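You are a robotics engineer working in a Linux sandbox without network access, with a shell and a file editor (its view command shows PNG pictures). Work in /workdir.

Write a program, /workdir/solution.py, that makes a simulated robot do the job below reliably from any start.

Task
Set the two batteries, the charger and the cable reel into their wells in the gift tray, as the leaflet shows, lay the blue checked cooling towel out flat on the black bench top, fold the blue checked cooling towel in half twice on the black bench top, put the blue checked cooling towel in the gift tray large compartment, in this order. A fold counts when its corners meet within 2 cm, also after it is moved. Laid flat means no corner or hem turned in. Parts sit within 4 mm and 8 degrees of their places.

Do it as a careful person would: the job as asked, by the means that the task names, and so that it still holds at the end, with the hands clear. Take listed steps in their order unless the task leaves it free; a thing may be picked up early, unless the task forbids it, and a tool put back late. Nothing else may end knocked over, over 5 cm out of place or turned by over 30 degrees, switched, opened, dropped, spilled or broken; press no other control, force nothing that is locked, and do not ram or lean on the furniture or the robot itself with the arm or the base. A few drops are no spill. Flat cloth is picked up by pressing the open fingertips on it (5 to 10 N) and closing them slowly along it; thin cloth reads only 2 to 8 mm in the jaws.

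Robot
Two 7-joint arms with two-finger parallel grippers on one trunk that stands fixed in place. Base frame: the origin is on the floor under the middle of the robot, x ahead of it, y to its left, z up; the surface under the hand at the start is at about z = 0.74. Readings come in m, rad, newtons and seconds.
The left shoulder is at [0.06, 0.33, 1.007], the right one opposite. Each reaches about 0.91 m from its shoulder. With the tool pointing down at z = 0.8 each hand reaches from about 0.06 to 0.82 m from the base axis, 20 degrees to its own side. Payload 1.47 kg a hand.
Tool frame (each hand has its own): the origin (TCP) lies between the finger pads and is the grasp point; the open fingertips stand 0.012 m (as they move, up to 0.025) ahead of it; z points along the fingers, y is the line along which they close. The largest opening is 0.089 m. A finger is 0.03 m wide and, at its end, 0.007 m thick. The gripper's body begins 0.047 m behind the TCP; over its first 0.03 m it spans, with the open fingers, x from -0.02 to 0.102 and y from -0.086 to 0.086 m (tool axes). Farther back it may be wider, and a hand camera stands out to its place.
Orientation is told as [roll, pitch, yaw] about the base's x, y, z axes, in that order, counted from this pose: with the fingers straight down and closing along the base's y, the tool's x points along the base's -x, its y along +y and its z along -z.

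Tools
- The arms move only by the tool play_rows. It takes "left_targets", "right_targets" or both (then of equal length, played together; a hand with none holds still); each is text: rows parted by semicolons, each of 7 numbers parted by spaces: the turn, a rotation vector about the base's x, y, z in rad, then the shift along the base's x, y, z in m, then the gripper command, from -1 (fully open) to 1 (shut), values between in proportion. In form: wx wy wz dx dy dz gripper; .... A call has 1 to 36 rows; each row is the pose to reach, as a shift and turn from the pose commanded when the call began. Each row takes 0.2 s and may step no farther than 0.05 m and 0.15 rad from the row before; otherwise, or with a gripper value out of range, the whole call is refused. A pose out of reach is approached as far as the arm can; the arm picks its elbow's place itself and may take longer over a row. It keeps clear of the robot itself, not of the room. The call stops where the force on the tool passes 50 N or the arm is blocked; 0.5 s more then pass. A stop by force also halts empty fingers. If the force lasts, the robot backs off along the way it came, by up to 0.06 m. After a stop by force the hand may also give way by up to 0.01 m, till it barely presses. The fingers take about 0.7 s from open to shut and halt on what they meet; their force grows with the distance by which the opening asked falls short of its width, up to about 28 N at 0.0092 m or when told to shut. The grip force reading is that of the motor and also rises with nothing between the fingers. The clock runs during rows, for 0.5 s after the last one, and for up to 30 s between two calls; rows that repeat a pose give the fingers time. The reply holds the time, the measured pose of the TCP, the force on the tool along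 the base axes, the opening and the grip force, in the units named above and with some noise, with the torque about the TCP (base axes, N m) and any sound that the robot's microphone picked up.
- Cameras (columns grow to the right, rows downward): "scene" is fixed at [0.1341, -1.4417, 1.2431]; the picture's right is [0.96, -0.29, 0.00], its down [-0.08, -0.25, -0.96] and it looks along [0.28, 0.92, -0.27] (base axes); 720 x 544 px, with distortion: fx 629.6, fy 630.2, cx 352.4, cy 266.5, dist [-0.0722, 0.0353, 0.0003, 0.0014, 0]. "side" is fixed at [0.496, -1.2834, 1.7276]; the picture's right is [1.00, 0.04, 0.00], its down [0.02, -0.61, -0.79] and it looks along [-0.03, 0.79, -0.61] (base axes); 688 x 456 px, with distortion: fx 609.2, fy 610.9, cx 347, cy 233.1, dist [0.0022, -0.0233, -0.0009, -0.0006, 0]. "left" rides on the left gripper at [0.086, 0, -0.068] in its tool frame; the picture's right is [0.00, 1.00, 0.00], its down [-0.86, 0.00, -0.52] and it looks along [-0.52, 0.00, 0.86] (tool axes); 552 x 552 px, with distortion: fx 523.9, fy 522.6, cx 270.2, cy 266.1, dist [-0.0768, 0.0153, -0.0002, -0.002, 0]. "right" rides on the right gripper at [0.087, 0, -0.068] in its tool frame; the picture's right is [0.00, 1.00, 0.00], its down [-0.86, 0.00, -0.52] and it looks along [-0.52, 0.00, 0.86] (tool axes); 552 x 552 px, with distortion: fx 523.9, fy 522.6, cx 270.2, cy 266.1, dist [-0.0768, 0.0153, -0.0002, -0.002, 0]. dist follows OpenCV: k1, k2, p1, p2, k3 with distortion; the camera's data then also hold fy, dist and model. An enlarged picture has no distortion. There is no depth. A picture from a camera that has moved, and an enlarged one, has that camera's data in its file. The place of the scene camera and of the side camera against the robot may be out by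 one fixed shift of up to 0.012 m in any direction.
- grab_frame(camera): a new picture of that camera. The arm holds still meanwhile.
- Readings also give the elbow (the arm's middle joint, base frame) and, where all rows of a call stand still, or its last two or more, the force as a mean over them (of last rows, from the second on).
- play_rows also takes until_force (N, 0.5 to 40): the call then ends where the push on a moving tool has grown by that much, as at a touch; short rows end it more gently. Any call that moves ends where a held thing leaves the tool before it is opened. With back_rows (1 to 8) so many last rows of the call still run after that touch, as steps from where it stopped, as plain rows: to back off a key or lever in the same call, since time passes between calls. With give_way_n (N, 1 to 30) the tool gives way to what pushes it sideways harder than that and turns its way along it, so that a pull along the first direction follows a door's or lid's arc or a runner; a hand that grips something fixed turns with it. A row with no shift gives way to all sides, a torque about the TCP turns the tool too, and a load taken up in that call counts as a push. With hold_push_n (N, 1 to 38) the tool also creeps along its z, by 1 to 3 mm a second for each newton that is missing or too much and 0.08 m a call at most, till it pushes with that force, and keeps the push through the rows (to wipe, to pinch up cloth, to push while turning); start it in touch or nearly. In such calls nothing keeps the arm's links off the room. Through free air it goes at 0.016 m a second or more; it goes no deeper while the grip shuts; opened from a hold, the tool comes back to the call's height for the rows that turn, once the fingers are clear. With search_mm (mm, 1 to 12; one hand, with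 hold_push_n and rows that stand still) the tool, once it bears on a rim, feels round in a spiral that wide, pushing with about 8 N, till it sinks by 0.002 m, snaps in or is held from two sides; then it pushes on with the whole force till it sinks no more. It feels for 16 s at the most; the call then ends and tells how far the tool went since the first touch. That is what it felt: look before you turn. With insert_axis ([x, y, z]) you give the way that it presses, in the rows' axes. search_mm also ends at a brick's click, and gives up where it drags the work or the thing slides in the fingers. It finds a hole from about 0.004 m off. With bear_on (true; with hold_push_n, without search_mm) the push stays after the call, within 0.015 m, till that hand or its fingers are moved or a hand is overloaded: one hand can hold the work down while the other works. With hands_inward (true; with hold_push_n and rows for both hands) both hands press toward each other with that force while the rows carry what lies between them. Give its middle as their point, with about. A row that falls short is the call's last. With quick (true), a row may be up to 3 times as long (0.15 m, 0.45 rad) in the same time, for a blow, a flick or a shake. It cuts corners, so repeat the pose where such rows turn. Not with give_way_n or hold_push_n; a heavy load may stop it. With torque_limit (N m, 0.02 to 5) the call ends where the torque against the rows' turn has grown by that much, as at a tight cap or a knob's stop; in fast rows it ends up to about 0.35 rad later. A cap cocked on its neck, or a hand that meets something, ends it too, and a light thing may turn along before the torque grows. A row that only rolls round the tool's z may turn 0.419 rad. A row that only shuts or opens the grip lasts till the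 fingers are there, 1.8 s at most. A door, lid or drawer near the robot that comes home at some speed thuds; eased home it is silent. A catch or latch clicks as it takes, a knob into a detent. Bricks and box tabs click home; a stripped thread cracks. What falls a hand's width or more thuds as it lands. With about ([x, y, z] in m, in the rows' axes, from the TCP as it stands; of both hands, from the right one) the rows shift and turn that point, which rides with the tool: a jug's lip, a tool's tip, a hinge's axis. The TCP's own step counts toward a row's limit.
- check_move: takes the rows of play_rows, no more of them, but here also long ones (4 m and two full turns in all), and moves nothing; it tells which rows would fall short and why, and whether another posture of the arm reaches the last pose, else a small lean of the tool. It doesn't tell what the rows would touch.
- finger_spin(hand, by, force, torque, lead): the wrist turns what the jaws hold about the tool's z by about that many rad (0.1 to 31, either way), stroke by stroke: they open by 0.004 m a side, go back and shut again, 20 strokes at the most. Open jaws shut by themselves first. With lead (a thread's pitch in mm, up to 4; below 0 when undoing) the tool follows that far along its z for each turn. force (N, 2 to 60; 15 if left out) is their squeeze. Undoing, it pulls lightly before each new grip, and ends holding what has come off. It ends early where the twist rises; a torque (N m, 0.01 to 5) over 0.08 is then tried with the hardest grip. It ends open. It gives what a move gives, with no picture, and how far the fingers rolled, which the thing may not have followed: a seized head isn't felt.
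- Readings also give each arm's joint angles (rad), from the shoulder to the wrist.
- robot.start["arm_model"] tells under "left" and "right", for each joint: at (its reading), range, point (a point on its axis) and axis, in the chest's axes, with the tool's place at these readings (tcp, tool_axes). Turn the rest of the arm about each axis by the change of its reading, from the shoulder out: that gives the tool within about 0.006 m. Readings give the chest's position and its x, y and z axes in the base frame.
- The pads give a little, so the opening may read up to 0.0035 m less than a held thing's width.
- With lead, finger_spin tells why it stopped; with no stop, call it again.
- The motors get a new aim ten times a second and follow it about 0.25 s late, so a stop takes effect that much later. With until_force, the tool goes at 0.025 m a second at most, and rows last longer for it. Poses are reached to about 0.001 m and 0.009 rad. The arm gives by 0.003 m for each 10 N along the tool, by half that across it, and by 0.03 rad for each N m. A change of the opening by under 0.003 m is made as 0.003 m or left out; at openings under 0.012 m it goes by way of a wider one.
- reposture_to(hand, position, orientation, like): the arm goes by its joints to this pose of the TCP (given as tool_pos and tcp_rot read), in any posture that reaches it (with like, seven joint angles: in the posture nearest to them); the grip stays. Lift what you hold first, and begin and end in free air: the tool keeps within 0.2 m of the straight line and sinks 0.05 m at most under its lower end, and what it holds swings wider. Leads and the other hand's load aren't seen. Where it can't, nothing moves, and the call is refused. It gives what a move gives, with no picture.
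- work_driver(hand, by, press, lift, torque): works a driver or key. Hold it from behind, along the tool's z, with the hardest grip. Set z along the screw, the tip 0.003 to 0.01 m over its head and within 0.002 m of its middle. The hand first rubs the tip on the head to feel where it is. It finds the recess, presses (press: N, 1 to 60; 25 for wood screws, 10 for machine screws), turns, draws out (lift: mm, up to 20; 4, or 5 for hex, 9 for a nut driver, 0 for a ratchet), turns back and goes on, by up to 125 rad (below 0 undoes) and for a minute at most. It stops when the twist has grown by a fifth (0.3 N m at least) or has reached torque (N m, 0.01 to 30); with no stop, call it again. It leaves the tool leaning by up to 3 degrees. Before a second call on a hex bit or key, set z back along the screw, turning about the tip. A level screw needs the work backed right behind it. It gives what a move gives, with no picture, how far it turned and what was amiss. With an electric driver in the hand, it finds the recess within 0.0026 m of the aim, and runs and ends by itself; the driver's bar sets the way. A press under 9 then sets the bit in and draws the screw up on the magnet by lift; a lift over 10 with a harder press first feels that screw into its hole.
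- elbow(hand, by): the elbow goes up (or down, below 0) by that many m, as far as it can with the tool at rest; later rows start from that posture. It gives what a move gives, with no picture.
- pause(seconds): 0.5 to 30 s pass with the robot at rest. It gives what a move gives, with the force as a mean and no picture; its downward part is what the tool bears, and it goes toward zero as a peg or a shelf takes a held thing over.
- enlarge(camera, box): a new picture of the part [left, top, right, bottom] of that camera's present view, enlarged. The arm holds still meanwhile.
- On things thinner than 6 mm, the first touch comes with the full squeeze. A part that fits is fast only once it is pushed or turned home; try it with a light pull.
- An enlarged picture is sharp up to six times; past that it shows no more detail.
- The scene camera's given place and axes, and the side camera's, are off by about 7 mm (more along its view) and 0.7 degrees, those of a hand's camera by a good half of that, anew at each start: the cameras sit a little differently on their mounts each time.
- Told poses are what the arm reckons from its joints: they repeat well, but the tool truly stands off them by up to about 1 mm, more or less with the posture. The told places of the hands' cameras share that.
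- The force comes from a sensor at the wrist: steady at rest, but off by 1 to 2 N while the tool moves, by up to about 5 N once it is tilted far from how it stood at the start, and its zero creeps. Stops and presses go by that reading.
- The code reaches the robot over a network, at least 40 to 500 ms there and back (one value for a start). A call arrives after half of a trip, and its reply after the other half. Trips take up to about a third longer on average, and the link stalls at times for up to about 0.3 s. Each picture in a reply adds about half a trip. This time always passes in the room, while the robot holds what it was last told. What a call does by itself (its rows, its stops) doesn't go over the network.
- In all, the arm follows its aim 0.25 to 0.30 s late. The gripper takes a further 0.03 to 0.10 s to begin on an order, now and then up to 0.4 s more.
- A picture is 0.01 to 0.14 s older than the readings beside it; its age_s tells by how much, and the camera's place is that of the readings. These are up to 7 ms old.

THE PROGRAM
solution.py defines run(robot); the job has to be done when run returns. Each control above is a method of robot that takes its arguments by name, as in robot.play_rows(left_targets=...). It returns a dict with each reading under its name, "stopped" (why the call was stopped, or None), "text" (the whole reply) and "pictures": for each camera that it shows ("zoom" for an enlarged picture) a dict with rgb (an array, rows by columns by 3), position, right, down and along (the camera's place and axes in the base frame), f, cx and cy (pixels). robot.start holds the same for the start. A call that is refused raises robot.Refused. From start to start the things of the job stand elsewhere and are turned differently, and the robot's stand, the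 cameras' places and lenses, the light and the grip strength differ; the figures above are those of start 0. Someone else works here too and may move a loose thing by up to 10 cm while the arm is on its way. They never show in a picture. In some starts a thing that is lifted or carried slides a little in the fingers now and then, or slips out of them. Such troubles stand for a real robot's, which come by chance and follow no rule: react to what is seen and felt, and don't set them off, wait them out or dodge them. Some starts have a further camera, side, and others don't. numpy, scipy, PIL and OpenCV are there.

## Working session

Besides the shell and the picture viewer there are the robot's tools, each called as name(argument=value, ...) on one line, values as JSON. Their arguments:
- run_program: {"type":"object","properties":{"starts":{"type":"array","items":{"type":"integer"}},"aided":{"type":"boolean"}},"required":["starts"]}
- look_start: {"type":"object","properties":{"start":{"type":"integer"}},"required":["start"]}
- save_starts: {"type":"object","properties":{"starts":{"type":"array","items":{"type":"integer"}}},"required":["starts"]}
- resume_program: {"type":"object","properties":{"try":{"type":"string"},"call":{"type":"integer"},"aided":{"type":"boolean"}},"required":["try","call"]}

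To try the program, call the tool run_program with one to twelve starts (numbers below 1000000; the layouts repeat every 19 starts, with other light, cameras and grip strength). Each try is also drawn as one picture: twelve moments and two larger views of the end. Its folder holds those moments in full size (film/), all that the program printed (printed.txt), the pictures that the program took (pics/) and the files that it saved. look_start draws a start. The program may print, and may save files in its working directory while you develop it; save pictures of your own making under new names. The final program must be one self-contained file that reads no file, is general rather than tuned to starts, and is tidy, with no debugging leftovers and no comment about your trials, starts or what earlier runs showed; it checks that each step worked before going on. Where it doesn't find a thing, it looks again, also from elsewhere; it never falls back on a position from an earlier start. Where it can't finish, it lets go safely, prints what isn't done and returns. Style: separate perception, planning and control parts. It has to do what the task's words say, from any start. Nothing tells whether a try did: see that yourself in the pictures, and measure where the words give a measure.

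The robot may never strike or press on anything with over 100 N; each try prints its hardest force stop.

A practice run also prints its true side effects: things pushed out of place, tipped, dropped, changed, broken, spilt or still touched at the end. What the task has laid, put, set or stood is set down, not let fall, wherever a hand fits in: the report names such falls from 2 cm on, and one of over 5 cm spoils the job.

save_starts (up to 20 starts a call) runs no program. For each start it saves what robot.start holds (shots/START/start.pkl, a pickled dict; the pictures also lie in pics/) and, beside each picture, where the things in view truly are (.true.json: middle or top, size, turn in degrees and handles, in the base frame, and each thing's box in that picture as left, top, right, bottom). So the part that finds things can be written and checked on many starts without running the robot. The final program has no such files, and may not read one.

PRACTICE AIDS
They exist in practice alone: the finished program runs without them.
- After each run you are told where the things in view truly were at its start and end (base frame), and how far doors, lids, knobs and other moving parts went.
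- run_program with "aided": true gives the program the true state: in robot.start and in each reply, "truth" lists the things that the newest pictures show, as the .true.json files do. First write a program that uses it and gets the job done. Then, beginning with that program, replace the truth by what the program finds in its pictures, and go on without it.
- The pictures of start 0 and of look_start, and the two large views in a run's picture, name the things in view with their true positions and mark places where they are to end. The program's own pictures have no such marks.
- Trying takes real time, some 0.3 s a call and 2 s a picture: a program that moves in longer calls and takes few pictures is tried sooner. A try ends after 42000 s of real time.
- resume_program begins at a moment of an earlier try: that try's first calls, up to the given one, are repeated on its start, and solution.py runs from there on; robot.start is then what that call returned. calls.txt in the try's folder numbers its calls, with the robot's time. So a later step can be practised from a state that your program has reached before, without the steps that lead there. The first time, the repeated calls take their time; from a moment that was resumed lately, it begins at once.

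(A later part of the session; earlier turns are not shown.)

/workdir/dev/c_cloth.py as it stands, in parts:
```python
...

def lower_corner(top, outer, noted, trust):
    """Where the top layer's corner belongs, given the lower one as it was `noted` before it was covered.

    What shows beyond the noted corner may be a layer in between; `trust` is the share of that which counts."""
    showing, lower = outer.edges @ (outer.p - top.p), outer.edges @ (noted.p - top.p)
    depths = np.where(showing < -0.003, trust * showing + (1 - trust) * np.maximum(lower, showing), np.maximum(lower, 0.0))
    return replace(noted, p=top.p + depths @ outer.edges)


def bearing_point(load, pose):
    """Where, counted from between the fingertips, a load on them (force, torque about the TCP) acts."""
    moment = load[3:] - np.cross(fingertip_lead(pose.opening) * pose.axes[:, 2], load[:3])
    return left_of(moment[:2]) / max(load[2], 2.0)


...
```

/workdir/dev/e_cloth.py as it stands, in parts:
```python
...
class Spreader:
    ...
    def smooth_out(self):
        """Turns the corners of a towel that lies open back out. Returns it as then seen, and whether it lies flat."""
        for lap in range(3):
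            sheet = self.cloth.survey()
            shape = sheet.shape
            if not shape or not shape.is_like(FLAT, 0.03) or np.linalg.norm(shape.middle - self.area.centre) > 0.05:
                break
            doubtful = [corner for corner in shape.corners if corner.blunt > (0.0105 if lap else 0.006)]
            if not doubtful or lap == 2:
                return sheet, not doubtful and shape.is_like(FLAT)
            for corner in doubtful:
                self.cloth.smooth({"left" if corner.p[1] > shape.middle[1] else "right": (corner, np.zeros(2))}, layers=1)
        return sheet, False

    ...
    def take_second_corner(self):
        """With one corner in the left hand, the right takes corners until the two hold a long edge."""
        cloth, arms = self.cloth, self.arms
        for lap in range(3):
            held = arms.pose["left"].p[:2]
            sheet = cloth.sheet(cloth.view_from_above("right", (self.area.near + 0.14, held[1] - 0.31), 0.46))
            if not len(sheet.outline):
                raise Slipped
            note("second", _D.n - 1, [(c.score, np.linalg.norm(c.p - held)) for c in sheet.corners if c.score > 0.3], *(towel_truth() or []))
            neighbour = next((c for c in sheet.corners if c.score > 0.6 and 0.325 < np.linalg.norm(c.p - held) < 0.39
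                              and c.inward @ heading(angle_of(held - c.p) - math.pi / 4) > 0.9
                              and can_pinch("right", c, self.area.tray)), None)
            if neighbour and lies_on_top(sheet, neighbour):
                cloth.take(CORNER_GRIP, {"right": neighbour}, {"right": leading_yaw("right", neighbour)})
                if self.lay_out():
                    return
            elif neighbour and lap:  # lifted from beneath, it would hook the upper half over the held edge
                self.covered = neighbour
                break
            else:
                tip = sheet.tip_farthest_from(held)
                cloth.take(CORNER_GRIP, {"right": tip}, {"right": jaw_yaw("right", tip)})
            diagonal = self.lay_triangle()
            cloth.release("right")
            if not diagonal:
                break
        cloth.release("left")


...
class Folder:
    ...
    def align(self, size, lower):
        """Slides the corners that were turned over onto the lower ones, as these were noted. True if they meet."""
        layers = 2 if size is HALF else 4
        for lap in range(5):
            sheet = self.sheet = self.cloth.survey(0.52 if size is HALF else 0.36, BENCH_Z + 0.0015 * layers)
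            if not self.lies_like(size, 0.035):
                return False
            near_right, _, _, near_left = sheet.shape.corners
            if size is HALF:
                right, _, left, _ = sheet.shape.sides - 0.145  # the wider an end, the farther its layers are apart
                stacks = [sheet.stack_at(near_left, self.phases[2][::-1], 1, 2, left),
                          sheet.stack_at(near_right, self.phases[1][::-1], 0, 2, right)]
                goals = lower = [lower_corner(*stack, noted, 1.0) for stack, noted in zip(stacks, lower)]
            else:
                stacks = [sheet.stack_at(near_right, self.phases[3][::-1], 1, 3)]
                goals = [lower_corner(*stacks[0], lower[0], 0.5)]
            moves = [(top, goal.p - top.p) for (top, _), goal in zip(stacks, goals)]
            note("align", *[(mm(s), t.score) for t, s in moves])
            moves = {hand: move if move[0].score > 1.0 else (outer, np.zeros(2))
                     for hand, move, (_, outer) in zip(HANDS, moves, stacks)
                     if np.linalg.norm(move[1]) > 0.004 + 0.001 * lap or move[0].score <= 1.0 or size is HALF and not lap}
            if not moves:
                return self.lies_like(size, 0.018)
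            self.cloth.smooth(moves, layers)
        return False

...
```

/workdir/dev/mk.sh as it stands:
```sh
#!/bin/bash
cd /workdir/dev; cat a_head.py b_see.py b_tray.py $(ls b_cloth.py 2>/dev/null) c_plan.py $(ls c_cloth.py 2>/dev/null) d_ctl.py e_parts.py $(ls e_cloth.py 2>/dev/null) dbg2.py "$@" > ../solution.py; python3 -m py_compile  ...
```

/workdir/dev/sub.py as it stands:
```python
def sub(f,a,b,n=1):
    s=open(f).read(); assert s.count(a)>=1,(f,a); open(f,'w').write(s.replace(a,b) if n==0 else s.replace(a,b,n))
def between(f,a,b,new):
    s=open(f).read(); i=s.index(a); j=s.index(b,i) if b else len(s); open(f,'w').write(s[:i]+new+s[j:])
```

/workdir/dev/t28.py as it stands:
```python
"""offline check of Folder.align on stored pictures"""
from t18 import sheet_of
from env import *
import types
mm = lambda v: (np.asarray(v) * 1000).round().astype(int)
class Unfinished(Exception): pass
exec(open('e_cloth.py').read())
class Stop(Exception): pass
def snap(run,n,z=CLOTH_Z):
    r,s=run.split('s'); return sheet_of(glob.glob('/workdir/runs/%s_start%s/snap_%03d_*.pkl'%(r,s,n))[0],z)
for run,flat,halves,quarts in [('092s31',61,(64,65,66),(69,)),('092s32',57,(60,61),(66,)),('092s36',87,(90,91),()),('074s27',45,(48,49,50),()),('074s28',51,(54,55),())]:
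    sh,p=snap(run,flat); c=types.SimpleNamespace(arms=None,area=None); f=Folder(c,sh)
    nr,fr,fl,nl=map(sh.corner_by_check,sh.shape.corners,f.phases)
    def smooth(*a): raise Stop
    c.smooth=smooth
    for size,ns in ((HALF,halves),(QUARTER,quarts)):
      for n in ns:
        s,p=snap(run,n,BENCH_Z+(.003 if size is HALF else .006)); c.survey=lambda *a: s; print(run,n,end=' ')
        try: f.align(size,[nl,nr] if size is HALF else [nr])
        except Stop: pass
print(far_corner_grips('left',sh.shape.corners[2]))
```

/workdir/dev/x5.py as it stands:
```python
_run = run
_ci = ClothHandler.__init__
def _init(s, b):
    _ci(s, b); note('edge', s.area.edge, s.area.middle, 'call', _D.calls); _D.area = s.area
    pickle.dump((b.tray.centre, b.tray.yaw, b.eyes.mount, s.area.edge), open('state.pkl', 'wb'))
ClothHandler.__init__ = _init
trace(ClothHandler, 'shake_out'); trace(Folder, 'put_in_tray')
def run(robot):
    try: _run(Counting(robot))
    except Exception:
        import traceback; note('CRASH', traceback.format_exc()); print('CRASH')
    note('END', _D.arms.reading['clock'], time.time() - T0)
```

```bash
cd /workdir/dev; cat > /tmp/p.py <<'EOF'
from sub import *
sub('e_cloth.py','''        for lap in range(3):
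            held = arms''','''        for lap in range(2):
            held = arms''')
sub('e_cloth.py','''            elif neighbour and lap:  # lifted from beneath, it would hook the upper half over the held edge
''','''            elif lap:  # a neighbour lifted from beneath would hook the upper half over the held edge
''')
sub('e_cloth.py','''"""With one corner in the left hand, the right takes corners until the two hold a long edge."""''',
 '''"""With one corner in the left hand, the right takes its neighbour on a long edge, if need be by way of the diagonal."""''')
between('c_cloth.py','def lower_corner','def bearing_point','''def lower_corner(top, outer, noted, play):
    """Where the top layer's corner belongs: on the lower one, which may have slid by `play` since it was noted."""
    showing, lower = outer.edges @ (outer.p - top.p), outer.edges @ (noted.p - top.p)
    depths = np.where(showing < -0.003, np.maximum(showing, lower - play), np.maximum(lower, 0.0))
    return replace(noted, p=top.p + depths @ outer.edges)


''')
sub('e_cloth.py','''                goals = lower = [lower_corner(*stack, noted, 1.0) for stack, noted in zip(stacks, lower)]
''','')
sub('e_cloth.py','''                goals = [lower_corner(*stacks[0], lower[0], 0.5)]
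            moves = [(top, goal.p - top.p) for (top, _), goal in zip(stacks, goals)]
''','''            lower = [lower_corner(*stack, noted, 0.002 if lap else 0.008) for stack, noted in zip(stacks, lower)]
            moves = [(top, goal.p - top.p) for (top, _), goal in zip(stacks, lower)]
''')
EOF
PYTHONPATH=. python3 /tmp/p.py; sed -n '/def align/,/return False$/p' e_cloth.py | head -5;  sed -n '/near_right, _, _, near_left = /,/self.cloth.smooth(moves/p' e_cloth.py; python3 t28.py | sed 's/np.float64//g;s/array//g' | cut -c1-100 | head -14; ./mk.sh x5.py
```

```text
    def align(self, size, lower):
        """Slides the corners that were turned over onto the lower ones, as these were noted. True if they meet."""
        layers = 2 if size is HALF else 4
        for lap in range(5):
            sheet = self.sheet = self.cloth.survey(0.52 if size is HALF else 0.36, BENCH_Z + 0.0015 * layers)
            near_right, _, _, near_left = sheet.shape.corners
            if size is HALF:
                right, _, left, _ = sheet.shape.sides - 0.145  # the wider an end, the farther its layers are apart
                stacks = [sheet.stack_at(near_left, self.phases[2][::-1], 1, 2, left),
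                          sheet.stack_at(near_right, self.phases[1][::-1], 0, 2, right)]
            else:
                stacks = [sheet.stack_at(near_right, self.phases[3][::-1], 1, 3)]
            lower = [lower_corner(*stack, noted, 0.002 if lap else 0.008) for stack, noted in zip(stacks, lower)]
            moves = [(top, goal.p - top.p) for (top, _), goal in zip(stacks, lower)]
            note("align", *[(mm(s), t.score) for t, s in moves])
            moves = {hand: move if move[0].score > 1.0 else (outer, np.zeros(2))
                     for hand, move, (_, outer) in zip(HANDS, moves, stacks)
                     if np.linalg.norm(move[1]) > 0.004 + 0.001 * lap or move[0].score <= 1.0 or size is HALF and not lap}
            if not moves:
                return self.lies_like(size, 0.018)
            self.cloth.smooth(moves, layers)
092s31 64 align (([-4,  0]), (1.4181040133085718)) (([5, 1]), (1.3021747275296098))
092s31 65 align (([-3, -2]), (1.433624820399698)) (([30, -8]), (1.4059648852288285))
092s31 66 align (([0, 0]), (1.4212531616468578)) (([ 0, -4]), (1.4208648968098112))
092s31 69 align (([ -9, -18]), (1.356962263604441))
092s32 60 align (([3, 5]), (1.445386540211139)) (([-3,  6]), (1.4493549238164032))
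092s32 61 align (([-3,  0]), (1.462275987813723)) (([0, 0]), (1.4325395178819662))
092s32 66 align (([9, 0]), (1.42557524490719))
092s36 90 align (([-13,   7]), (1.4009959401946448)) (([5, 0]), (1.4361974836610087))
092s36 91 align (([-4,  5]), (1.4170374116730038)) (([0, 0]), (1.4460294017157151))
074s27 48 align (([-4,  0]), (1.4754552229948237)) (([ 21, -16]), (0.7100267657767068))
074s27 49 align (([ 0, -2]), (1.466536344703067)) (([26, -7]), (1.4398031405765745))
074s27 50 align (([0, 0]), (1.4644702364476485)) (([0, 3]), (1.4194781943257964))
074s28 54 align (([1, 7]), (1.453248333890758)) (([7, 6]), (1.4397844864741745))
074s28 55 align (([-4,  0]), (1.4755244439167712)) (([-5,  3]), (1.3628623245281257))
```

run_program(starts=[50,51,52,53,54,55,56,57,58,59,60,61], aided=true)

```text
start 50: the program ran to its end; ended at 873 s after 485 calls; force stops 0; side effects: none; picture: runs/094_start50/film.png
truly, at the start (base frame, m): gift battery middle [0.34, -0.268, 0.749], turned 11.0 degrees; gift battery middle [0.418, -0.079, 0.749], turned -89.0 degrees; charger middle [0.367, -0.394, 0.751], turned -54.0 degrees; cable reel middle [0.383, 0.064, 0.749], turned 15.0 degrees; blue checked cooling towel middle [0.627, 0.29, 0.757], its own corners [[0.604, 0.367, 0.741], [0.526, 0.345, 0.741], [0.735, 0.192, 0.741], [0.791, 0.271, 0.741]], 30% lying open; black bench top top [0.67, 0.03, 0.74], turned 90.0 degrees; gift tray large compartment top [0.56, -0.241, 0.744], turned -90.0 degrees; gift tray middle [0.56, -0.29, 0.755], turned -90.0 degrees
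truly, at the end (base frame, m): gift battery middle [0.509, -0.39, 0.753], turned 0.0 degrees; gift battery middle [0.467, -0.39, 0.754], turned 0.0 degrees; charger middle [0.569, -0.389, 0.755], turned -90.0 degrees; cable reel middle [0.641, -0.391, 0.753], turned 1.0 degrees; blue checked cooling towel middle [0.561, -0.245, 0.748], its own corners [[0.474, -0.165, 0.759], [0.466, -0.185, 0.756], [0.474, -0.167, 0.751], [0.476, -0.165, 0.745]], 26% lying open; black bench top top [0.67, 0.03, 0.74], turned 90.0 degrees; gift tray large compartment top [0.56, -0.241, 0.744], turned -90.0 degrees

start 51: the program ran to its end; ended at 716 s after 403 calls; force stops 0; side effects: none; picture: runs/094_start51/film.png
truly, at the start (base frame, m): gift battery middle [0.45, 0.07, 0.749], turned -116.0 degrees; gift battery middle [0.34, 0.154, 0.749], turned 25.0 degrees; charger middle [0.344, -0.428, 0.751], turned 5.0 degrees; cable reel middle [0.528, 0.107, 0.749], turned 87.0 degrees; blue checked cooling towel middle [0.49, 0.427, 0.756], its own corners [[0.427, 0.487, 0.741], [0.39, 0.432, 0.741], [0.615, 0.399, 0.741], [0.609, 0.526, 0.741]], 31% lying open; black bench top top [0.62, 0.08, 0.74], turned 90.0 degrees; gift tray large compartment top [0.51, -0.191, 0.744], turned -90.0 degrees; gift tray middle [0.51, -0.24, 0.755], turned -90.0 degrees; leaflet middle [0.777, -0.198, 0.873], turned -87.0 degrees
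truly, at the end (base frame, m): gift battery middle [0.415, -0.342, 0.753], turned 0.0 degrees; gift battery middle [0.457, -0.34, 0.753], turned 0.0 degrees; charger middle [0.518, -0.341, 0.755], turned -90.0 degrees; cable reel middle [0.59, -0.34, 0.753], turned 80.0 degrees; blue checked cooling towel middle [0.508, -0.188, 0.747], its own corners [[0.418, -0.117, 0.748], [0.412, -0.115, 0.745], [0.416, -0.122, 0.753], [0.411, -0.124, 0.754]], 26% lying open; black bench top top [0.62, 0.08, 0.74], turned 90.0 degrees; gift tray large compartment top [0.51, -0.191, 0.744], turned -90.0 degrees

start 52: the program ran to its end; ended at 685 s after 438 calls; force stops 0; side effects: none; picture: runs/094_start52/film.png
truly, at the start (base frame, m): gift battery middle [0.526, 0.14, 0.749], turned 128.0 degrees; gift battery middle [0.4, 0.003, 0.749], turned -158.0 degrees; charger middle [0.355, -0.36, 0.751], turned -145.0 degrees; cable reel middle [0.369, -0.113, 0.749], turned -49.0 degrees; blue checked cooling towel middle [0.56, 0.375, 0.76], its own corners [[0.518, 0.443, 0.741], [0.476, 0.4, 0.741], [0.687, 0.356, 0.741], [0.681, 0.423, 0.746]], 24% lying open; black bench top top [0.67, 0.08, 0.74], turned 90.0 degrees; gift tray large compartment top [0.56, -0.191, 0.744], turned -90.0 degrees; gift tray middle [0.56, -0.24, 0.755], turned -90.0 degrees
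truly, at the end (base frame, m): gift battery middle [0.508, -0.34, 0.753], turned 0.0 degrees; gift battery middle [0.466, -0.341, 0.753], turned -1.0 degrees; charger middle [0.355, -0.36, 0.751], turned -145.0 degrees; cable reel middle [0.369, -0.113, 0.749], turned -49.0 degrees; blue checked cooling towel middle [0.56, 0.375, 0.76], its own corners [[0.518, 0.443, 0.741], [0.476, 0.4, 0.741], [0.687, 0.356, 0.741], [0.681, 0.423, 0.746]], 24% lying open; black bench top top [0.67, 0.08, 0.74], turned 90.0 degrees; gift tray large compartment top [0.56, -0.191, 0.744], turned -90.0 degrees
Not done: the parts into their wells; the towel flat, folded twice and into the tray (the charger is not in its well)

start 53: the program ran to its end; ended at 2097 s after 1047 calls; force stops 0; side effects: none; picture: runs/094_start53/film.png
truly, at the start (base frame, m): gift battery middle [0.343, 0.1, 0.749], turned -55.0 degrees; gift battery middle [0.302, -0.038, 0.749], turned 140.0 degrees; charger middle [0.329, -0.371, 0.751], turned -19.0 degrees; cable reel middle [0.456, -0.001, 0.749], turned -18.0 degrees; blue checked cooling towel middle [0.605, 0.443, 0.76], its own corners [[0.575, 0.507, 0.741], [0.511, 0.469, 0.741], [0.724, 0.414, 0.741], [0.727, 0.478, 0.745]], 21% lying open; black bench top top [0.62, 0.08, 0.74], turned 90.0 degrees; gift tray large compartment top [0.51, -0.191, 0.744], turned -90.0 degrees; gift tray middle [0.51, -0.24, 0.755], turned -90.0 degrees; leaflet middle [0.809, -0.16, 0.873], turned -92.0 degrees
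truly, at the end (base frame, m): gift battery middle [0.416, -0.339, 0.753], turned 0.0 degrees; gift battery middle [0.459, -0.339, 0.754], turned 0.0 degrees; charger middle [0.519, -0.341, 0.755], turned -89.0 degrees; cable reel middle [0.591, -0.341, 0.753], turned -11.0 degrees; blue checked cooling towel middle [0.441, 0.227, 0.742], its own corners [[0.577, 0.429, 0.742], [0.296, 0.403, 0.741], [0.307, 0.028, 0.751], [0.588, 0.045, 0.742]], 99% lying open; black bench top top [0.62, 0.08, 0.74], turned 90.0 degrees; gift tray large compartment top [0.51, -0.191, 0.744], turned -90.0 degrees
Not done: the towel flat, folded twice and into the tray (time cap)

start 54: the program ran to its end; ended at 917 s after 497 calls; force stops 0; side effects: none; picture: runs/094_start54/film.png
truly, at the start (base frame, m): gift battery middle [0.253, -0.196, 0.749], turned 26.0 degrees; gift battery middle [0.277, -0.292, 0.749], turned 13.0 degrees; charger middle [0.273, -0.466, 0.751], turned 10.0 degrees; cable reel middle [0.269, -0.061, 0.749], turned -40.0 degrees; blue checked cooling towel middle [0.467, 0.299, 0.757], its own corners [[0.399, 0.353, 0.741], [0.359, 0.282, 0.741], [0.585, 0.31, 0.752], [0.568, 0.376, 0.741]], 27% lying open; black bench top top [0.57, -0.02, 0.74], turned 90.0 degrees; gift tray large compartment top [0.46, -0.291, 0.744], turned -90.0 degrees; gift tray middle [0.46, -0.34, 0.755], turned -90.0 degrees; leaflet middle [0.747, -0.325, 0.873], turned -80.0 degrees
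truly, at the end (base frame, m): gift battery middle [0.409, -0.439, 0.753], turned 0.0 degrees; gift battery middle [0.367, -0.439, 0.753], turned 0.0 degrees; charger middle [0.469, -0.441, 0.755], turned -90.0 degrees; cable reel middle [0.541, -0.44, 0.753], turned -66.0 degrees; blue checked cooling towel middle [0.462, -0.295, 0.748], its own corners [[0.37, -0.223, 0.753], [0.368, -0.223, 0.751], [0.369, -0.227, 0.748], [0.366, -0.226, 0.745]], 26% lying open; black bench top top [0.57, -0.02, 0.74], turned 90.0 degrees; gift tray large compartment top [0.46, -0.291, 0.744], turned -90.0 degrees; gift tray middle [0.46, -0.34, 0.755], turned -90.0 degrees

start 55: the program ran to its end; ended at 1151 s after 622 calls; force stops 0; side effects: none; picture: runs/094_start55/film.png
truly, at the start (base frame, m): gift battery middle [0.255, -0.439, 0.749], turned 149.0 degrees; gift battery middle [0.367, -0.009, 0.749], turned 124.0 degrees; charger middle [0.275, -0.299, 0.751], turned -112.0 degrees; cable reel middle [0.272, -0.08, 0.749], turned -156.0 degrees; blue checked cooling towel middle [0.506, 0.395, 0.759], its own corners [[0.453, 0.452, 0.741], [0.41, 0.387, 0.742], [0.642, 0.377, 0.742], [0.585, 0.5, 0.741]], 27% lying open; black bench top top [0.57, 0.08, 0.74], turned 90.0 degrees; gift tray large compartment top [0.46, -0.191, 0.744], turned -90.0 degrees; gift tray middle [0.46, -0.24, 0.755], turned -90.0 degrees; leaflet middle [0.744, -0.183, 0.873], turned -95.0 degrees
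truly, at the end (base frame, m): gift battery middle [0.408, -0.338, 0.753], turned 0.0 degrees; gift battery middle [0.366, -0.339, 0.754], turned 0.0 degrees; charger middle [0.469, -0.34, 0.755], turned -90.0 degrees; cable reel middle [0.541, -0.339, 0.753], turned 114.0 degrees; blue checked cooling towel middle [0.463, -0.194, 0.748], its own corners [[0.373, -0.123, 0.762], [0.37, -0.124, 0.757], [0.374, -0.122, 0.747], [0.372, -0.121, 0.745]], 26% lying open; black bench top top [0.57, 0.08, 0.74], turned 90.0 degrees; gift tray large compartment top [0.46, -0.191, 0.744], turned -90.0 degrees

start 56: the program ran to its end; ended at 1353 s after 711 calls; force stops 0; side effects: none; picture: runs/094_start56/film.png
truly, at the start (base frame, m): gift battery middle [0.581, -0.198, 0.749], turned -75.0 degrees; gift battery middle [0.354, -0.401, 0.749], turned 2.0 degrees; charger middle [0.384, -0.48, 0.751], turned 60.0 degrees; cable reel middle [0.451, -0.26, 0.749], turned 124.0 degrees; blue checked cooling towel middle [0.544, 0.193, 0.755], its own corners [[0.497, 0.253, 0.741], [0.434, 0.2, 0.741], [0.674, 0.188, 0.741], [0.699, 0.255, 0.741]], 31% lying open; black bench top top [0.67, -0.17, 0.74], turned 90.0 degrees; gift tray large compartment top [0.56, -0.441, 0.744], turned -90.0 degrees; gift tray middle [0.56, -0.49, 0.755], turned -90.0 degrees
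truly, at the end (base frame, m): gift battery middle [0.466, -0.589, 0.754], turned 0.0 degrees; gift battery middle [0.507, -0.59, 0.754], turned 0.0 degrees; charger middle [0.568, -0.59, 0.755], turned -90.0 degrees; cable reel middle [0.639, -0.59, 0.753], turned 124.0 degrees; blue checked cooling towel middle [0.573, -0.447, 0.748], its own corners [[0.478, -0.382, 0.753], [0.483, -0.378, 0.758], [0.481, -0.373, 0.745], [0.484, -0.376, 0.755]], 25% lying open; black bench top top [0.67, -0.17, 0.74], turned 90.0 degrees; gift tray large compartment top [0.56, -0.441, 0.744], turned -90.0 degrees; gift tray middle [0.56, -0.49, 0.755], turned -90.0 degrees

start 57: the program ran to its end; ended at 1130 s after 592 calls; force stops 0; side effects: none; picture: runs/094_start57/film.png
truly, at the start (base frame, m): gift battery middle [0.278, 0.015, 0.749], turned 154.0 degrees; gift battery middle [0.258, -0.27, 0.749], turned -28.0 degrees; charger middle [0.265, -0.406, 0.751], turned -78.0 degrees; cable reel middle [0.434, -0.031, 0.749], turned -34.0 degrees; blue checked cooling towel middle [0.558, 0.331, 0.759], its own corners [[0.511, 0.412, 0.741], [0.466, 0.367, 0.741], [0.682, 0.285, 0.746], [0.694, 0.401, 0.741]], 30% lying open; black bench top top [0.57, 0.03, 0.74], turned 90.0 degrees; gift tray large compartment top [0.46, -0.241, 0.744], turned -90.0 degrees; gift tray middle [0.46, -0.29, 0.755], turned -90.0 degrees; leaflet middle [0.734, -0.309, 0.873], turned -87.0 degrees
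truly, at the end (base frame, m): gift battery middle [0.367, -0.388, 0.753], turned 0.0 degrees; gift battery middle [0.41, -0.389, 0.753], turned 0.0 degrees; charger middle [0.47, -0.39, 0.755], turned -90.0 degrees; cable reel middle [0.541, -0.389, 0.753], turned -34.0 degrees; blue checked cooling towel middle [0.46, -0.241, 0.749], its own corners [[0.367, -0.169, 0.745], [0.362, -0.183, 0.745], [0.37, -0.167, 0.756], [0.368, -0.171, 0.755]], 25% lying open; black bench top top [0.57, 0.03, 0.74], turned 90.0 degrees; gift tray large compartment top [0.461, -0.24, 0.744], turned -90.0 degrees; gift tray middle [0.461, -0.289, 0.755], turned -90.0 degrees

start 58: the program ran to its end; ended at 864 s after 460 calls; force stops 0; side effects: none; picture: runs/094_start58/film.png
truly, at the start (base frame, m): gift battery middle [0.539, -0.101, 0.749], turned 150.0 degrees; gift battery middle [0.404, -0.262, 0.749], turned -50.0 degrees; charger middle [0.418, -0.407, 0.751], turned -82.0 degrees; cable reel middle [0.51, 0.066, 0.749], turned -112.0 degrees; blue checked cooling towel middle [0.574, 0.339, 0.76], its own corners [[0.513, 0.396, 0.742], [0.474, 0.321, 0.741], [0.713, 0.323, 0.746], [0.672, 0.421, 0.741]], 24% lying open; black bench top top [0.72, -0.02, 0.74], turned 90.0 degrees; gift tray large compartment top [0.61, -0.291, 0.744], turned -90.0 degrees; gift tray middle [0.61, -0.34, 0.755], turned -90.0 degrees
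truly, at the end (base frame, m): gift battery middle [0.515, -0.442, 0.753], turned 0.0 degrees; gift battery middle [0.558, -0.439, 0.754], turned 0.0 degrees; charger middle [0.618, -0.442, 0.755], turned -90.0 degrees; cable reel middle [0.689, -0.441, 0.753], turned -111.0 degrees; blue checked cooling towel middle [0.61, -0.294, 0.748], its own corners [[0.52, -0.223, 0.753], [0.516, -0.227, 0.752], [0.519, -0.223, 0.751], [0.516, -0.224, 0.745]], 26% lying open; gift tray large compartment top [0.61, -0.291, 0.744], turned -90.0 degrees

start 59: the program ran to its end; ended at 1723 s after 928 calls; force stops 0; side effects: none; picture: runs/094_start59/film.png
truly, at the start (base frame, m): gift battery middle [0.488, 0.038, 0.749], turned -98.0 degrees; gift battery middle [0.417, -0.225, 0.749], turned 79.0 degrees; charger middle [0.423, -0.382, 0.751], turned -110.0 degrees; cable reel middle [0.576, -0.104, 0.749], turned 63.0 degrees; blue checked cooling towel middle [0.65, 0.381, 0.758], its own corners [[0.583, 0.434, 0.741], [0.541, 0.366, 0.741], [0.757, 0.375, 0.742], [0.744, 0.485, 0.741]], 29% lying open; black bench top top [0.72, -0.02, 0.74], turned 90.0 degrees; gift tray large compartment top [0.61, -0.291, 0.744], turned -90.0 degrees; gift tray middle [0.61, -0.34, 0.755], turned -90.0 degrees
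truly, at the end (base frame, m): gift battery middle [0.559, -0.44, 0.754], turned 0.0 degrees; gift battery middle [0.517, -0.439, 0.754], turned 0.0 degrees; charger middle [0.619, -0.441, 0.755], turned -90.0 degrees; cable reel middle [0.69, -0.44, 0.753], turned 61.0 degrees; blue checked cooling towel middle [0.606, 0.1, 0.745], its own corners [[0.471, 0.184, 0.751], [0.681, 0.331, 0.751], [0.487, 0.028, 0.741], [0.653, -0.124, 0.752]], 57% lying open; black bench top top [0.72, -0.02, 0.74], turned 90.0 degrees; gift tray large compartment top [0.61, -0.291, 0.744], turned -90.0 degrees
Not done: the towel flat, folded twice and into the tray (the towel does not lie flat)

start 60: the program ran to its end; ended at 705 s after 377 calls; force stops 0; side effects: none; picture: runs/094_start60/film.png
truly, at the start (base frame, m): gift battery middle [0.286, -0.175, 0.749], turned 32.0 degrees; gift battery middle [0.322, -0.037, 0.749], turned 176.0 degrees; charger middle [0.314, -0.354, 0.751], turned 91.0 degrees; cable reel middle [0.31, 0.077, 0.749], turned -21.0 degrees; blue checked cooling towel middle [0.591, 0.446, 0.757], its own corners [[0.529, 0.506, 0.741], [0.492, 0.44, 0.741], [0.719, 0.453, 0.742], [0.753, 0.472, 0.741]], 29% lying open; black bench top top [0.62, 0.13, 0.74], turned 90.0 degrees; gift tray large compartment top [0.51, -0.141, 0.744], turned -90.0 degrees; gift tray middle [0.51, -0.19, 0.755], turned -90.0 degrees; leaflet middle [0.849, -0.127, 0.873], turned -93.0 degrees
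truly, at the end (base frame, m): gift battery middle [0.458, -0.29, 0.754], turned 0.0 degrees; gift battery middle [0.415, -0.291, 0.753], turned 0.0 degrees; charger middle [0.518, -0.29, 0.755], turned -90.0 degrees; cable reel middle [0.587, -0.291, 0.753], turned -56.0 degrees; blue checked cooling towel middle [0.508, -0.14, 0.748], its own corners [[0.416, -0.073, 0.749], [0.412, -0.075, 0.749], [0.417, -0.069, 0.753], [0.415, -0.069, 0.752]], 26% lying open; black bench top top [0.62, 0.13, 0.74], turned 90.0 degrees; gift tray large compartment top [0.51, -0.141, 0.744], turned -90.0 degrees

start 61: the program ran to its end; ended at 1142 s after 618 calls; force stops 0; side effects: none; picture: runs/094_start61/film.png
truly, at the start (base frame, m): gift battery middle [0.376, 0.132, 0.749], turned 64.0 degrees; gift battery middle [0.321, -0.077, 0.749], turned 61.0 degrees; charger middle [0.429, -0.449, 0.751], turned 168.0 degrees; cable reel middle [0.43, -0.004, 0.749], turned -61.0 degrees; blue checked cooling towel middle [0.573, 0.427, 0.756], its own corners [[0.507, 0.471, 0.741], [0.468, 0.399, 0.741], [0.692, 0.441, 0.741], [0.69, 0.535, 0.741]], 31% lying open; black bench top top [0.62, 0.08, 0.74], turned 90.0 degrees; gift tray large compartment top [0.51, -0.191, 0.744], turned -90.0 degrees; gift tray middle [0.51, -0.24, 0.755], turned -90.0 degrees
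truly, at the end (base frame, m): gift battery middle [0.457, -0.34, 0.753], turned 0.0 degrees; gift battery middle [0.417, -0.339, 0.753], turned 0.0 degrees; charger middle [0.519, -0.34, 0.755], turned -90.0 degrees; cable reel middle [0.59, -0.339, 0.753], turned -59.0 degrees; blue checked cooling towel middle [0.505, -0.193, 0.748], its own corners [[0.416, -0.121, 0.745], [0.422, -0.119, 0.746], [0.41, -0.124, 0.749], [0.412, -0.124, 0.757]], 26% lying open; black bench top top [0.62, 0.08, 0.74], turned 90.0 degrees; gift tray large compartment top [0.51, -0.191, 0.744], turned -90.0 degrees
```

```bash
cd /workdir/dev; cat > sum.sh <<'EOF'
#!/bin/bash
# one line per start
for d in /workdir/runs/$1; do echo -n "$(basename $d | cut -c10-): "; sed -n '/^edge/,$p' $d/log.txt | awk '/^first/{printf "%s ",($2=="True"?"cor":"tip")} /^on top/{gsub(/[()]/,""); printf "%s ",($3>$4?"":"BEN")} /^< lay_out/{printf "LAY "} /^< lay_tri/{printf "tri "} /^slipped/{printf "slip "} /^< shake/{printf "SHAKE "} /^survey/{printf "%d ",$5*100} /^== fold_l/{printf "F1 "} /^== fold_a/{printf "F2 "} /^== tow/{printf "TOW "} /^left beh/{printf "lb "} /^== lap [1-9]/{printf "| "} /^feel/{printf "%s ",$0} /^in tray/{printf "S%s ",$NF} /^CRASH/{printf "CRASH "} /^END/{printf "t%d",$3} END{print ""}' | tr -s ' '; done
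EOF
chmod +x sum.sh; ./sum.sh '094_*'; python3 t26.py '094_start*' | awk '/^==/{if(l)print l; l=""; print; next} /flat|other/{if(l)print l; l=""; print; k=""; next} {if($2!=k && l)print l; if($2!=k && $2!="tray")print; else l=$0; if($2!=k && $2!="tray") l=""; k=$2} END{print l}' | grep -v other
```

```text
50: 30 cor tri LAY 50 cor tri LAY 99 100 F1 slip 55 52 50 50 F2 25 25 25 feel [4.061 4.961 3.861] TOW S25 t2842
51: 30 cor tri LAY 99 99 F1 50 50 F2 25 24 24 feel [5.161 5.361 3.761] TOW S13 t1864
52: 
53: 21 cor tri 59 LAY 57 cor tri 57 cor tri LAY 98 98 F1 slip 58 57 57 57 57 57 SHAKE | 32 tip 42 tip 46 cor tri BEN 57 cor tri 48 LAY 91 LAY 100 100 F1 slip 67 68 | 68 slip 26 tip 40 tip 47 cor slip 25 cor tri LAY 99 t5495
54: 27 tip 58 cor tri BEN 57 cor tri LAY 98 99 F1 50 50 50 F2 26 26 25 25 feel [5.061 5.261 3.661] TOW S9 t2364
55: 26 cor 25 cor tri LAY 55 slip 19 tip 46 cor tri LAY 99 99 99 LAY 99 99 F1 50 51 F2 26 25 25 feel [4.261 4.561 3.461] TOW S17 t3444
56: 31 cor tri slip 24 cor tri 55 cor tri LAY 99 100 F1 51 50 50 F2 30 29 SHAKE | 30 cor tri 59 LAY 99 99 F1 50 50 F2 25 25 24 25 feel [4.261 4.661 3.061] TOW S14 t3964
57: 30 cor tri LAY 99 100 100 LAY 100 100 100 LAY 100 101 F1 51 51 F2 26 25 25 feel [4.161 4.661 3.361] TOW S21 t2796
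58: 23 tip 35 tip 47 cor tri BEN 57 LAY 87 LAY 99 99 F1 50 50 F2 26 24 25 feel [4.761 4.961 3.362] TOW S9 t2486
59: 29 cor tri LAY 98 99 99 slip 30 cor tri BEN 56 cor tri BEN 59 cor tri BEN 59 cor tri BEN 59 cor tri BEN 57 cor tri BEN 58 cor tri BEN 59 cor tri BEN 58 cor tri BEN 56 cor tri 61 cor tri BEN 57 cor tri BEN t5369
60: 28 cor BEN tri LAY 100 100 F1 50 50 F2 26 25 25 feel [4.561 5.061 3.561] TOW S9 t1802
61: 30 cor tri LAY 99 99 F1 slip 55 53 51 52 52 52 SHAKE | 30 tip 46 cor tri LAY 100 100 F1 50 50 F2 26 25 25 25 feel [4.763 5.361 3.761] TOW S16 t3103
== 094_start50
 flat z [ 5  0 11  4] idx 3 2
  52 half     3   1  5 |   30   7  2 |   33  -1  6 |    2  -1  3 |
  55 half     3   0  1 |    3  -1 10 |   -5  -7  2 |  -18  -7  2 |
  58 quart    3   0  0 |    4  -1  9 |   20   2 21 |    7  19 25 | S32
  60 quart    1  -1  0 |    4  -1  6 |   23 -11 10 |    2  -8 13 | S26
  66 tray     0   0  4 |   -2  -2 10 |  -10 -20 15 |   -2   0 18 | S25
== 094_start51
 flat z [ 0 10  9  1] idx 1 0
  52 half    -5  -2  0 |    0   2  5 |    0  -6  0 |    3   1  0 |
  53 half    -5  -2  0 |   -4   3  5 |    1  -1  1 |    3   1  0 |
  56 quart   -5  -2  0 |   -5   6  4 |    2   1 15 |   13  19  8 | S29
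  58 quart   -6  -2  0 |   -5   5  3 |   -1  -1  9 |   -2   2  9 | S11
  64 tray     0   0  4 |    6  -2  7 |   -1  -9 13 |    4  -7 12 | S13
== 094_start52
== 094_start53
 flat z [ 5  1 12 11] idx 2 3
  66 half     5  -4  6 |   74   7 11 |   35   2  4 |    1   0 11 |
  71 half     4  -4  4 |   75   4 10 |   26   7  3 |    0   3 11 |
 flat z [0 1 9 6] idx 2 3
== 094_start54
 flat z [ 0  6 10 10] idx 3 2
  60 half    -2   0  0 |    7   7  9 |   -4  -1  6 |   -1   0  5 |
  62 half    -4   0  0 |   -7   3  6 |   -1   4  2 |   -3   1  2 |
  65 quart   -4  -1  0 |   -7   3  5 |   -9   7 10 |   -7  23  6 | S25
  68 quart   -5  -1  0 |   -7   3  2 |   -9   2  7 |   -8   3  8 | S9
  74 tray     0   0  4 |    3  -1  7 |    2   3 10 |    4   3 12 | S9
== 094_start55
 flat z [ 0  5 18  0] idx 3 2
  71 half    -3  -5  0 |  -10   0  2 |   -4   0  0 |    0  -4  0 |
  72 half    -3  -5  0 |   -3  -5  4 |   -8  -4  0 |    0  -4  0 |
  75 quart   -3  -1  0 |   -7   5  2 |   -1   3 19 |    0  14 15 | S21
  77 quart   -3  -1  0 |   -5   2  3 |   -1  -5 12 |   -3  -4 15 | S15
  83 tray     0   0  4 |    2  -1  6 |   -2  -3 16 |    1  -2 21 | S17
== 094_start56
 flat z [10  2  5  1] idx 3 2
  53 half    -1  -2  8 |   12   4  2 |    3  -7  6 |    0  -1  0 |
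  55 half    -6  -3  6 |   -6   1  6 |    2  -3  5 |    0  -1  0 |
 flat z [ 2  0 15 10] idx 2 3
  73 half     1   2  0 |   11  12 10 |   -1   1  8 |   -1   7  6 |
  74 half     1   2  0 |    2   6 11 |    0   6  7 |   -2   7  4 |
  77 quart    1   2  0 |    2   9 11 |    7   4 12 |   44  55 22 | S72
  80 quart    1   2  0 |   -2   7  8 |    6   1  6 |    0   4 10 | S10
  85 tray     0   0  4 |    3  -3 14 |   -3  -9 12 |    2  -5 17 | S14
== 094_start57
 flat z [ 0 11 18  0] idx 1 0
  73 half     3  -5  0 |  -16  -3  0 |   -5  -4  0 |    5  -6  0 |
  74 half     8  -4  0 |   -7  -6  0 |  -10  -7  0 |    5  -6  0 |
  77 quart    7  -5  0 |  -12  -2  0 |   -3   2 12 |    8  14 21 | S33
  79 quart    7  -5  0 |  -11  -4  0 |   -6  -1  9 |   -9   0 11 | S20
  85 tray     0   0  4 |    5  14  4 |    6  12 14 |    8  16 15 | S21
== 094_start58
 flat z [ 0 20 14  2] idx 3 2
  54 half     2   0  0 |   -7   3 10 |  -11  -3  0 |   -2  -1  0 |
  55 half     2   0  0 |   -1   3  9 |   -2  -3  2 |   -2  -1  0 |
  58 quart    2   1  0 |   -2   4  8 |    7   4  6 |   11  41 22 | S47
  60 quart    2   1  0 |   -3   4  6 |    3   3  6 |   -3   4  7 | S9
  66 tray     0   0  4 |    3   1 10 |    0  -3 11 |    4   1 12 | S9
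== 094_start59
== 094_start60
 flat z [ 9 13  9  3] idx 1 0
  44 half     4  -4  6 |   -8   2  2 |    0  -3  1 |    4  -2  0 |
  45 half     3  -6  2 |   -1  -5  2 |   -5  -5  0 |    4  -2  0 |
  48 quart    3  -5  4 |   -3  -2  4 |   -5   1  9 |    2   8 12 | S15
  50 quart    2  -6  3 |   -3  -2  3 |   -6  -1  7 |   -6  -1  9 | S11
  56 tray     0   0  8 |    4   2  8 |    3   6 11 |    5   6 12 | S9
== 094_start61
 flat z [ 0 12  9  1] idx 1 0
  45 half     0   0  0 |   30   5  2 |   23  -6  2 |   -1   0  1 |
  50 half    -8   0  0 |   20 -10  1 |    0  -9  2 |   -1   0  1 |
 flat z [ 0 11  4  0] idx 0 1
  65 half     2   3  0 |   -2   8  0 |   -6  -1  4 |    0   3  0 |
  66 half     1   1  0 |   -2   4  0 |   -3  -3  5 |    0   2  0 |
  69 quart    1   5  0 |   -3  14  2 |    1   0  6 |    2  16 18 | S21
  72 quart    1   5  0 |   -4  14  2 |    1   0  4 |   -1   4 13 | S15
  78 tray     0   0  4 |    6   2  5 |   -6  -3  8 |   -4  -3 16 | S16
```

```bash
cd /workdir/dev; for s in 50 53 61; do echo "-- $s"; grep -v 'touch\|press\|slid \|span' ../runs/094_start$s/log.txt | grep -A9 '^== fold_l' | grep -v '^survey\|^--' | cut -c1-150 | head -$([ $s = 53 ] && echo 18 || echo 9); done; echo; tail -22 ../runs/094_start52/log.txt | cut -c1-120 | head -14; grep -c 'left the tool' ../runs/094_start*/log.txt | cut -d/ -f3,4 | sed 's/094_start//;s/.log.txt//' | tr '\n' ' '
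```

```text
-- 50
== fold_lengthwise call 309
hover left 49 [0.641 0.393] [-0.967 -2.306] 7.213 1.068
hover right 50 [ 0.647 -0.003] [-3.89   4.367] 0.763 1.172
pinched 1.900
pinched 1.900
STOP stopped in row 18 (right hand): the held thing left the tool; the commanded pose is now the measured one 587.700 [0.384 0.385 0.81 ] [ 0.394 -0. 
slipped 1.900 0.000
align ([-5  0] 1.172) ([-33 -11] 1.474)
-- 53
== fold_lengthwise call 411
hover left 63 [0.594 0.432] [ -3.137 -11.959] 0.000 0.971
hover right 64 [0.6   0.038] [-12.892  -1.664] 5.359 0.708
pinched 2.000
pinched 2.900
STOP stopped in row 15 (left hand): the held thing left the tool; the commanded pose is now the measured one 838.500 [0.378 0.409 0.844] [0.381 0.043 
slipped 0.400 2.400
align ([-14   7] 1.315) ([-33   4] 0.764)
== fold_lengthwise call 784
hover left 97 [0.596 0.429] [-1.595 -3.813] 2.896 1.095
hover right 98 [0.594 0.03 ] [-10.273   1.054] 5.027 0.633
pinched 1.500
pinched 2.400
STOP stopped in row 11 (left hand): the held thing left the tool; the commanded pose is now the measured one 1602.700 [0.433 0.415 0.86 ] [0.43  0.042
slipped 0.000 2.400
== lap 2
-- 61
== fold_lengthwise call 222
hover left 42 [0.587 0.425] [ 0.346 -1.23 ] 6.083 1.134
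hover right 43 [0.593 0.034] [0. 0.] 0.000 1.120
pinched 2.000
pinched 1.600
STOP stopped in row 20 (right hand): the held thing left the tool; the commanded pose is now the measured one 425.200 [0.316 0.417 0.797] [0.332 0.032
slipped 2.000 0.000
align ([-27  -1] 1.445) ([-10  -7] 0.937)
== fold_lengthwise call 466

< try_to_set snap 112 t 416 real 399 False
white 191.788 50.606 123.811
stray 114 False (((0.355 -0.360 0.751) -145.000 0))
< clear_tray snap 115 t 425 real 410 False
< try_to_set snap 130 t 469 real 458 False
white 183.260 48.236 117.579
stray 132 False (((0.355 -0.360 0.751) -145.000 0))
< clear_tray snap 133 t 478 real 470 False
< try_to_set snap 148 t 522 real 513 False
white 180.391 39.314 115.932
stray 150 False (((0.355 -0.360 0.751) -145.000 0))
< clear_tray snap 151 t 531 real 524 False
< try_to_set snap 166 t 574 real 570 False
white 178.384 38.515 114.571
50:1 51:1 52:0 53:4 54:1 55:2 56:1 57:0 58:0 59:1 60:1 61:1 
```

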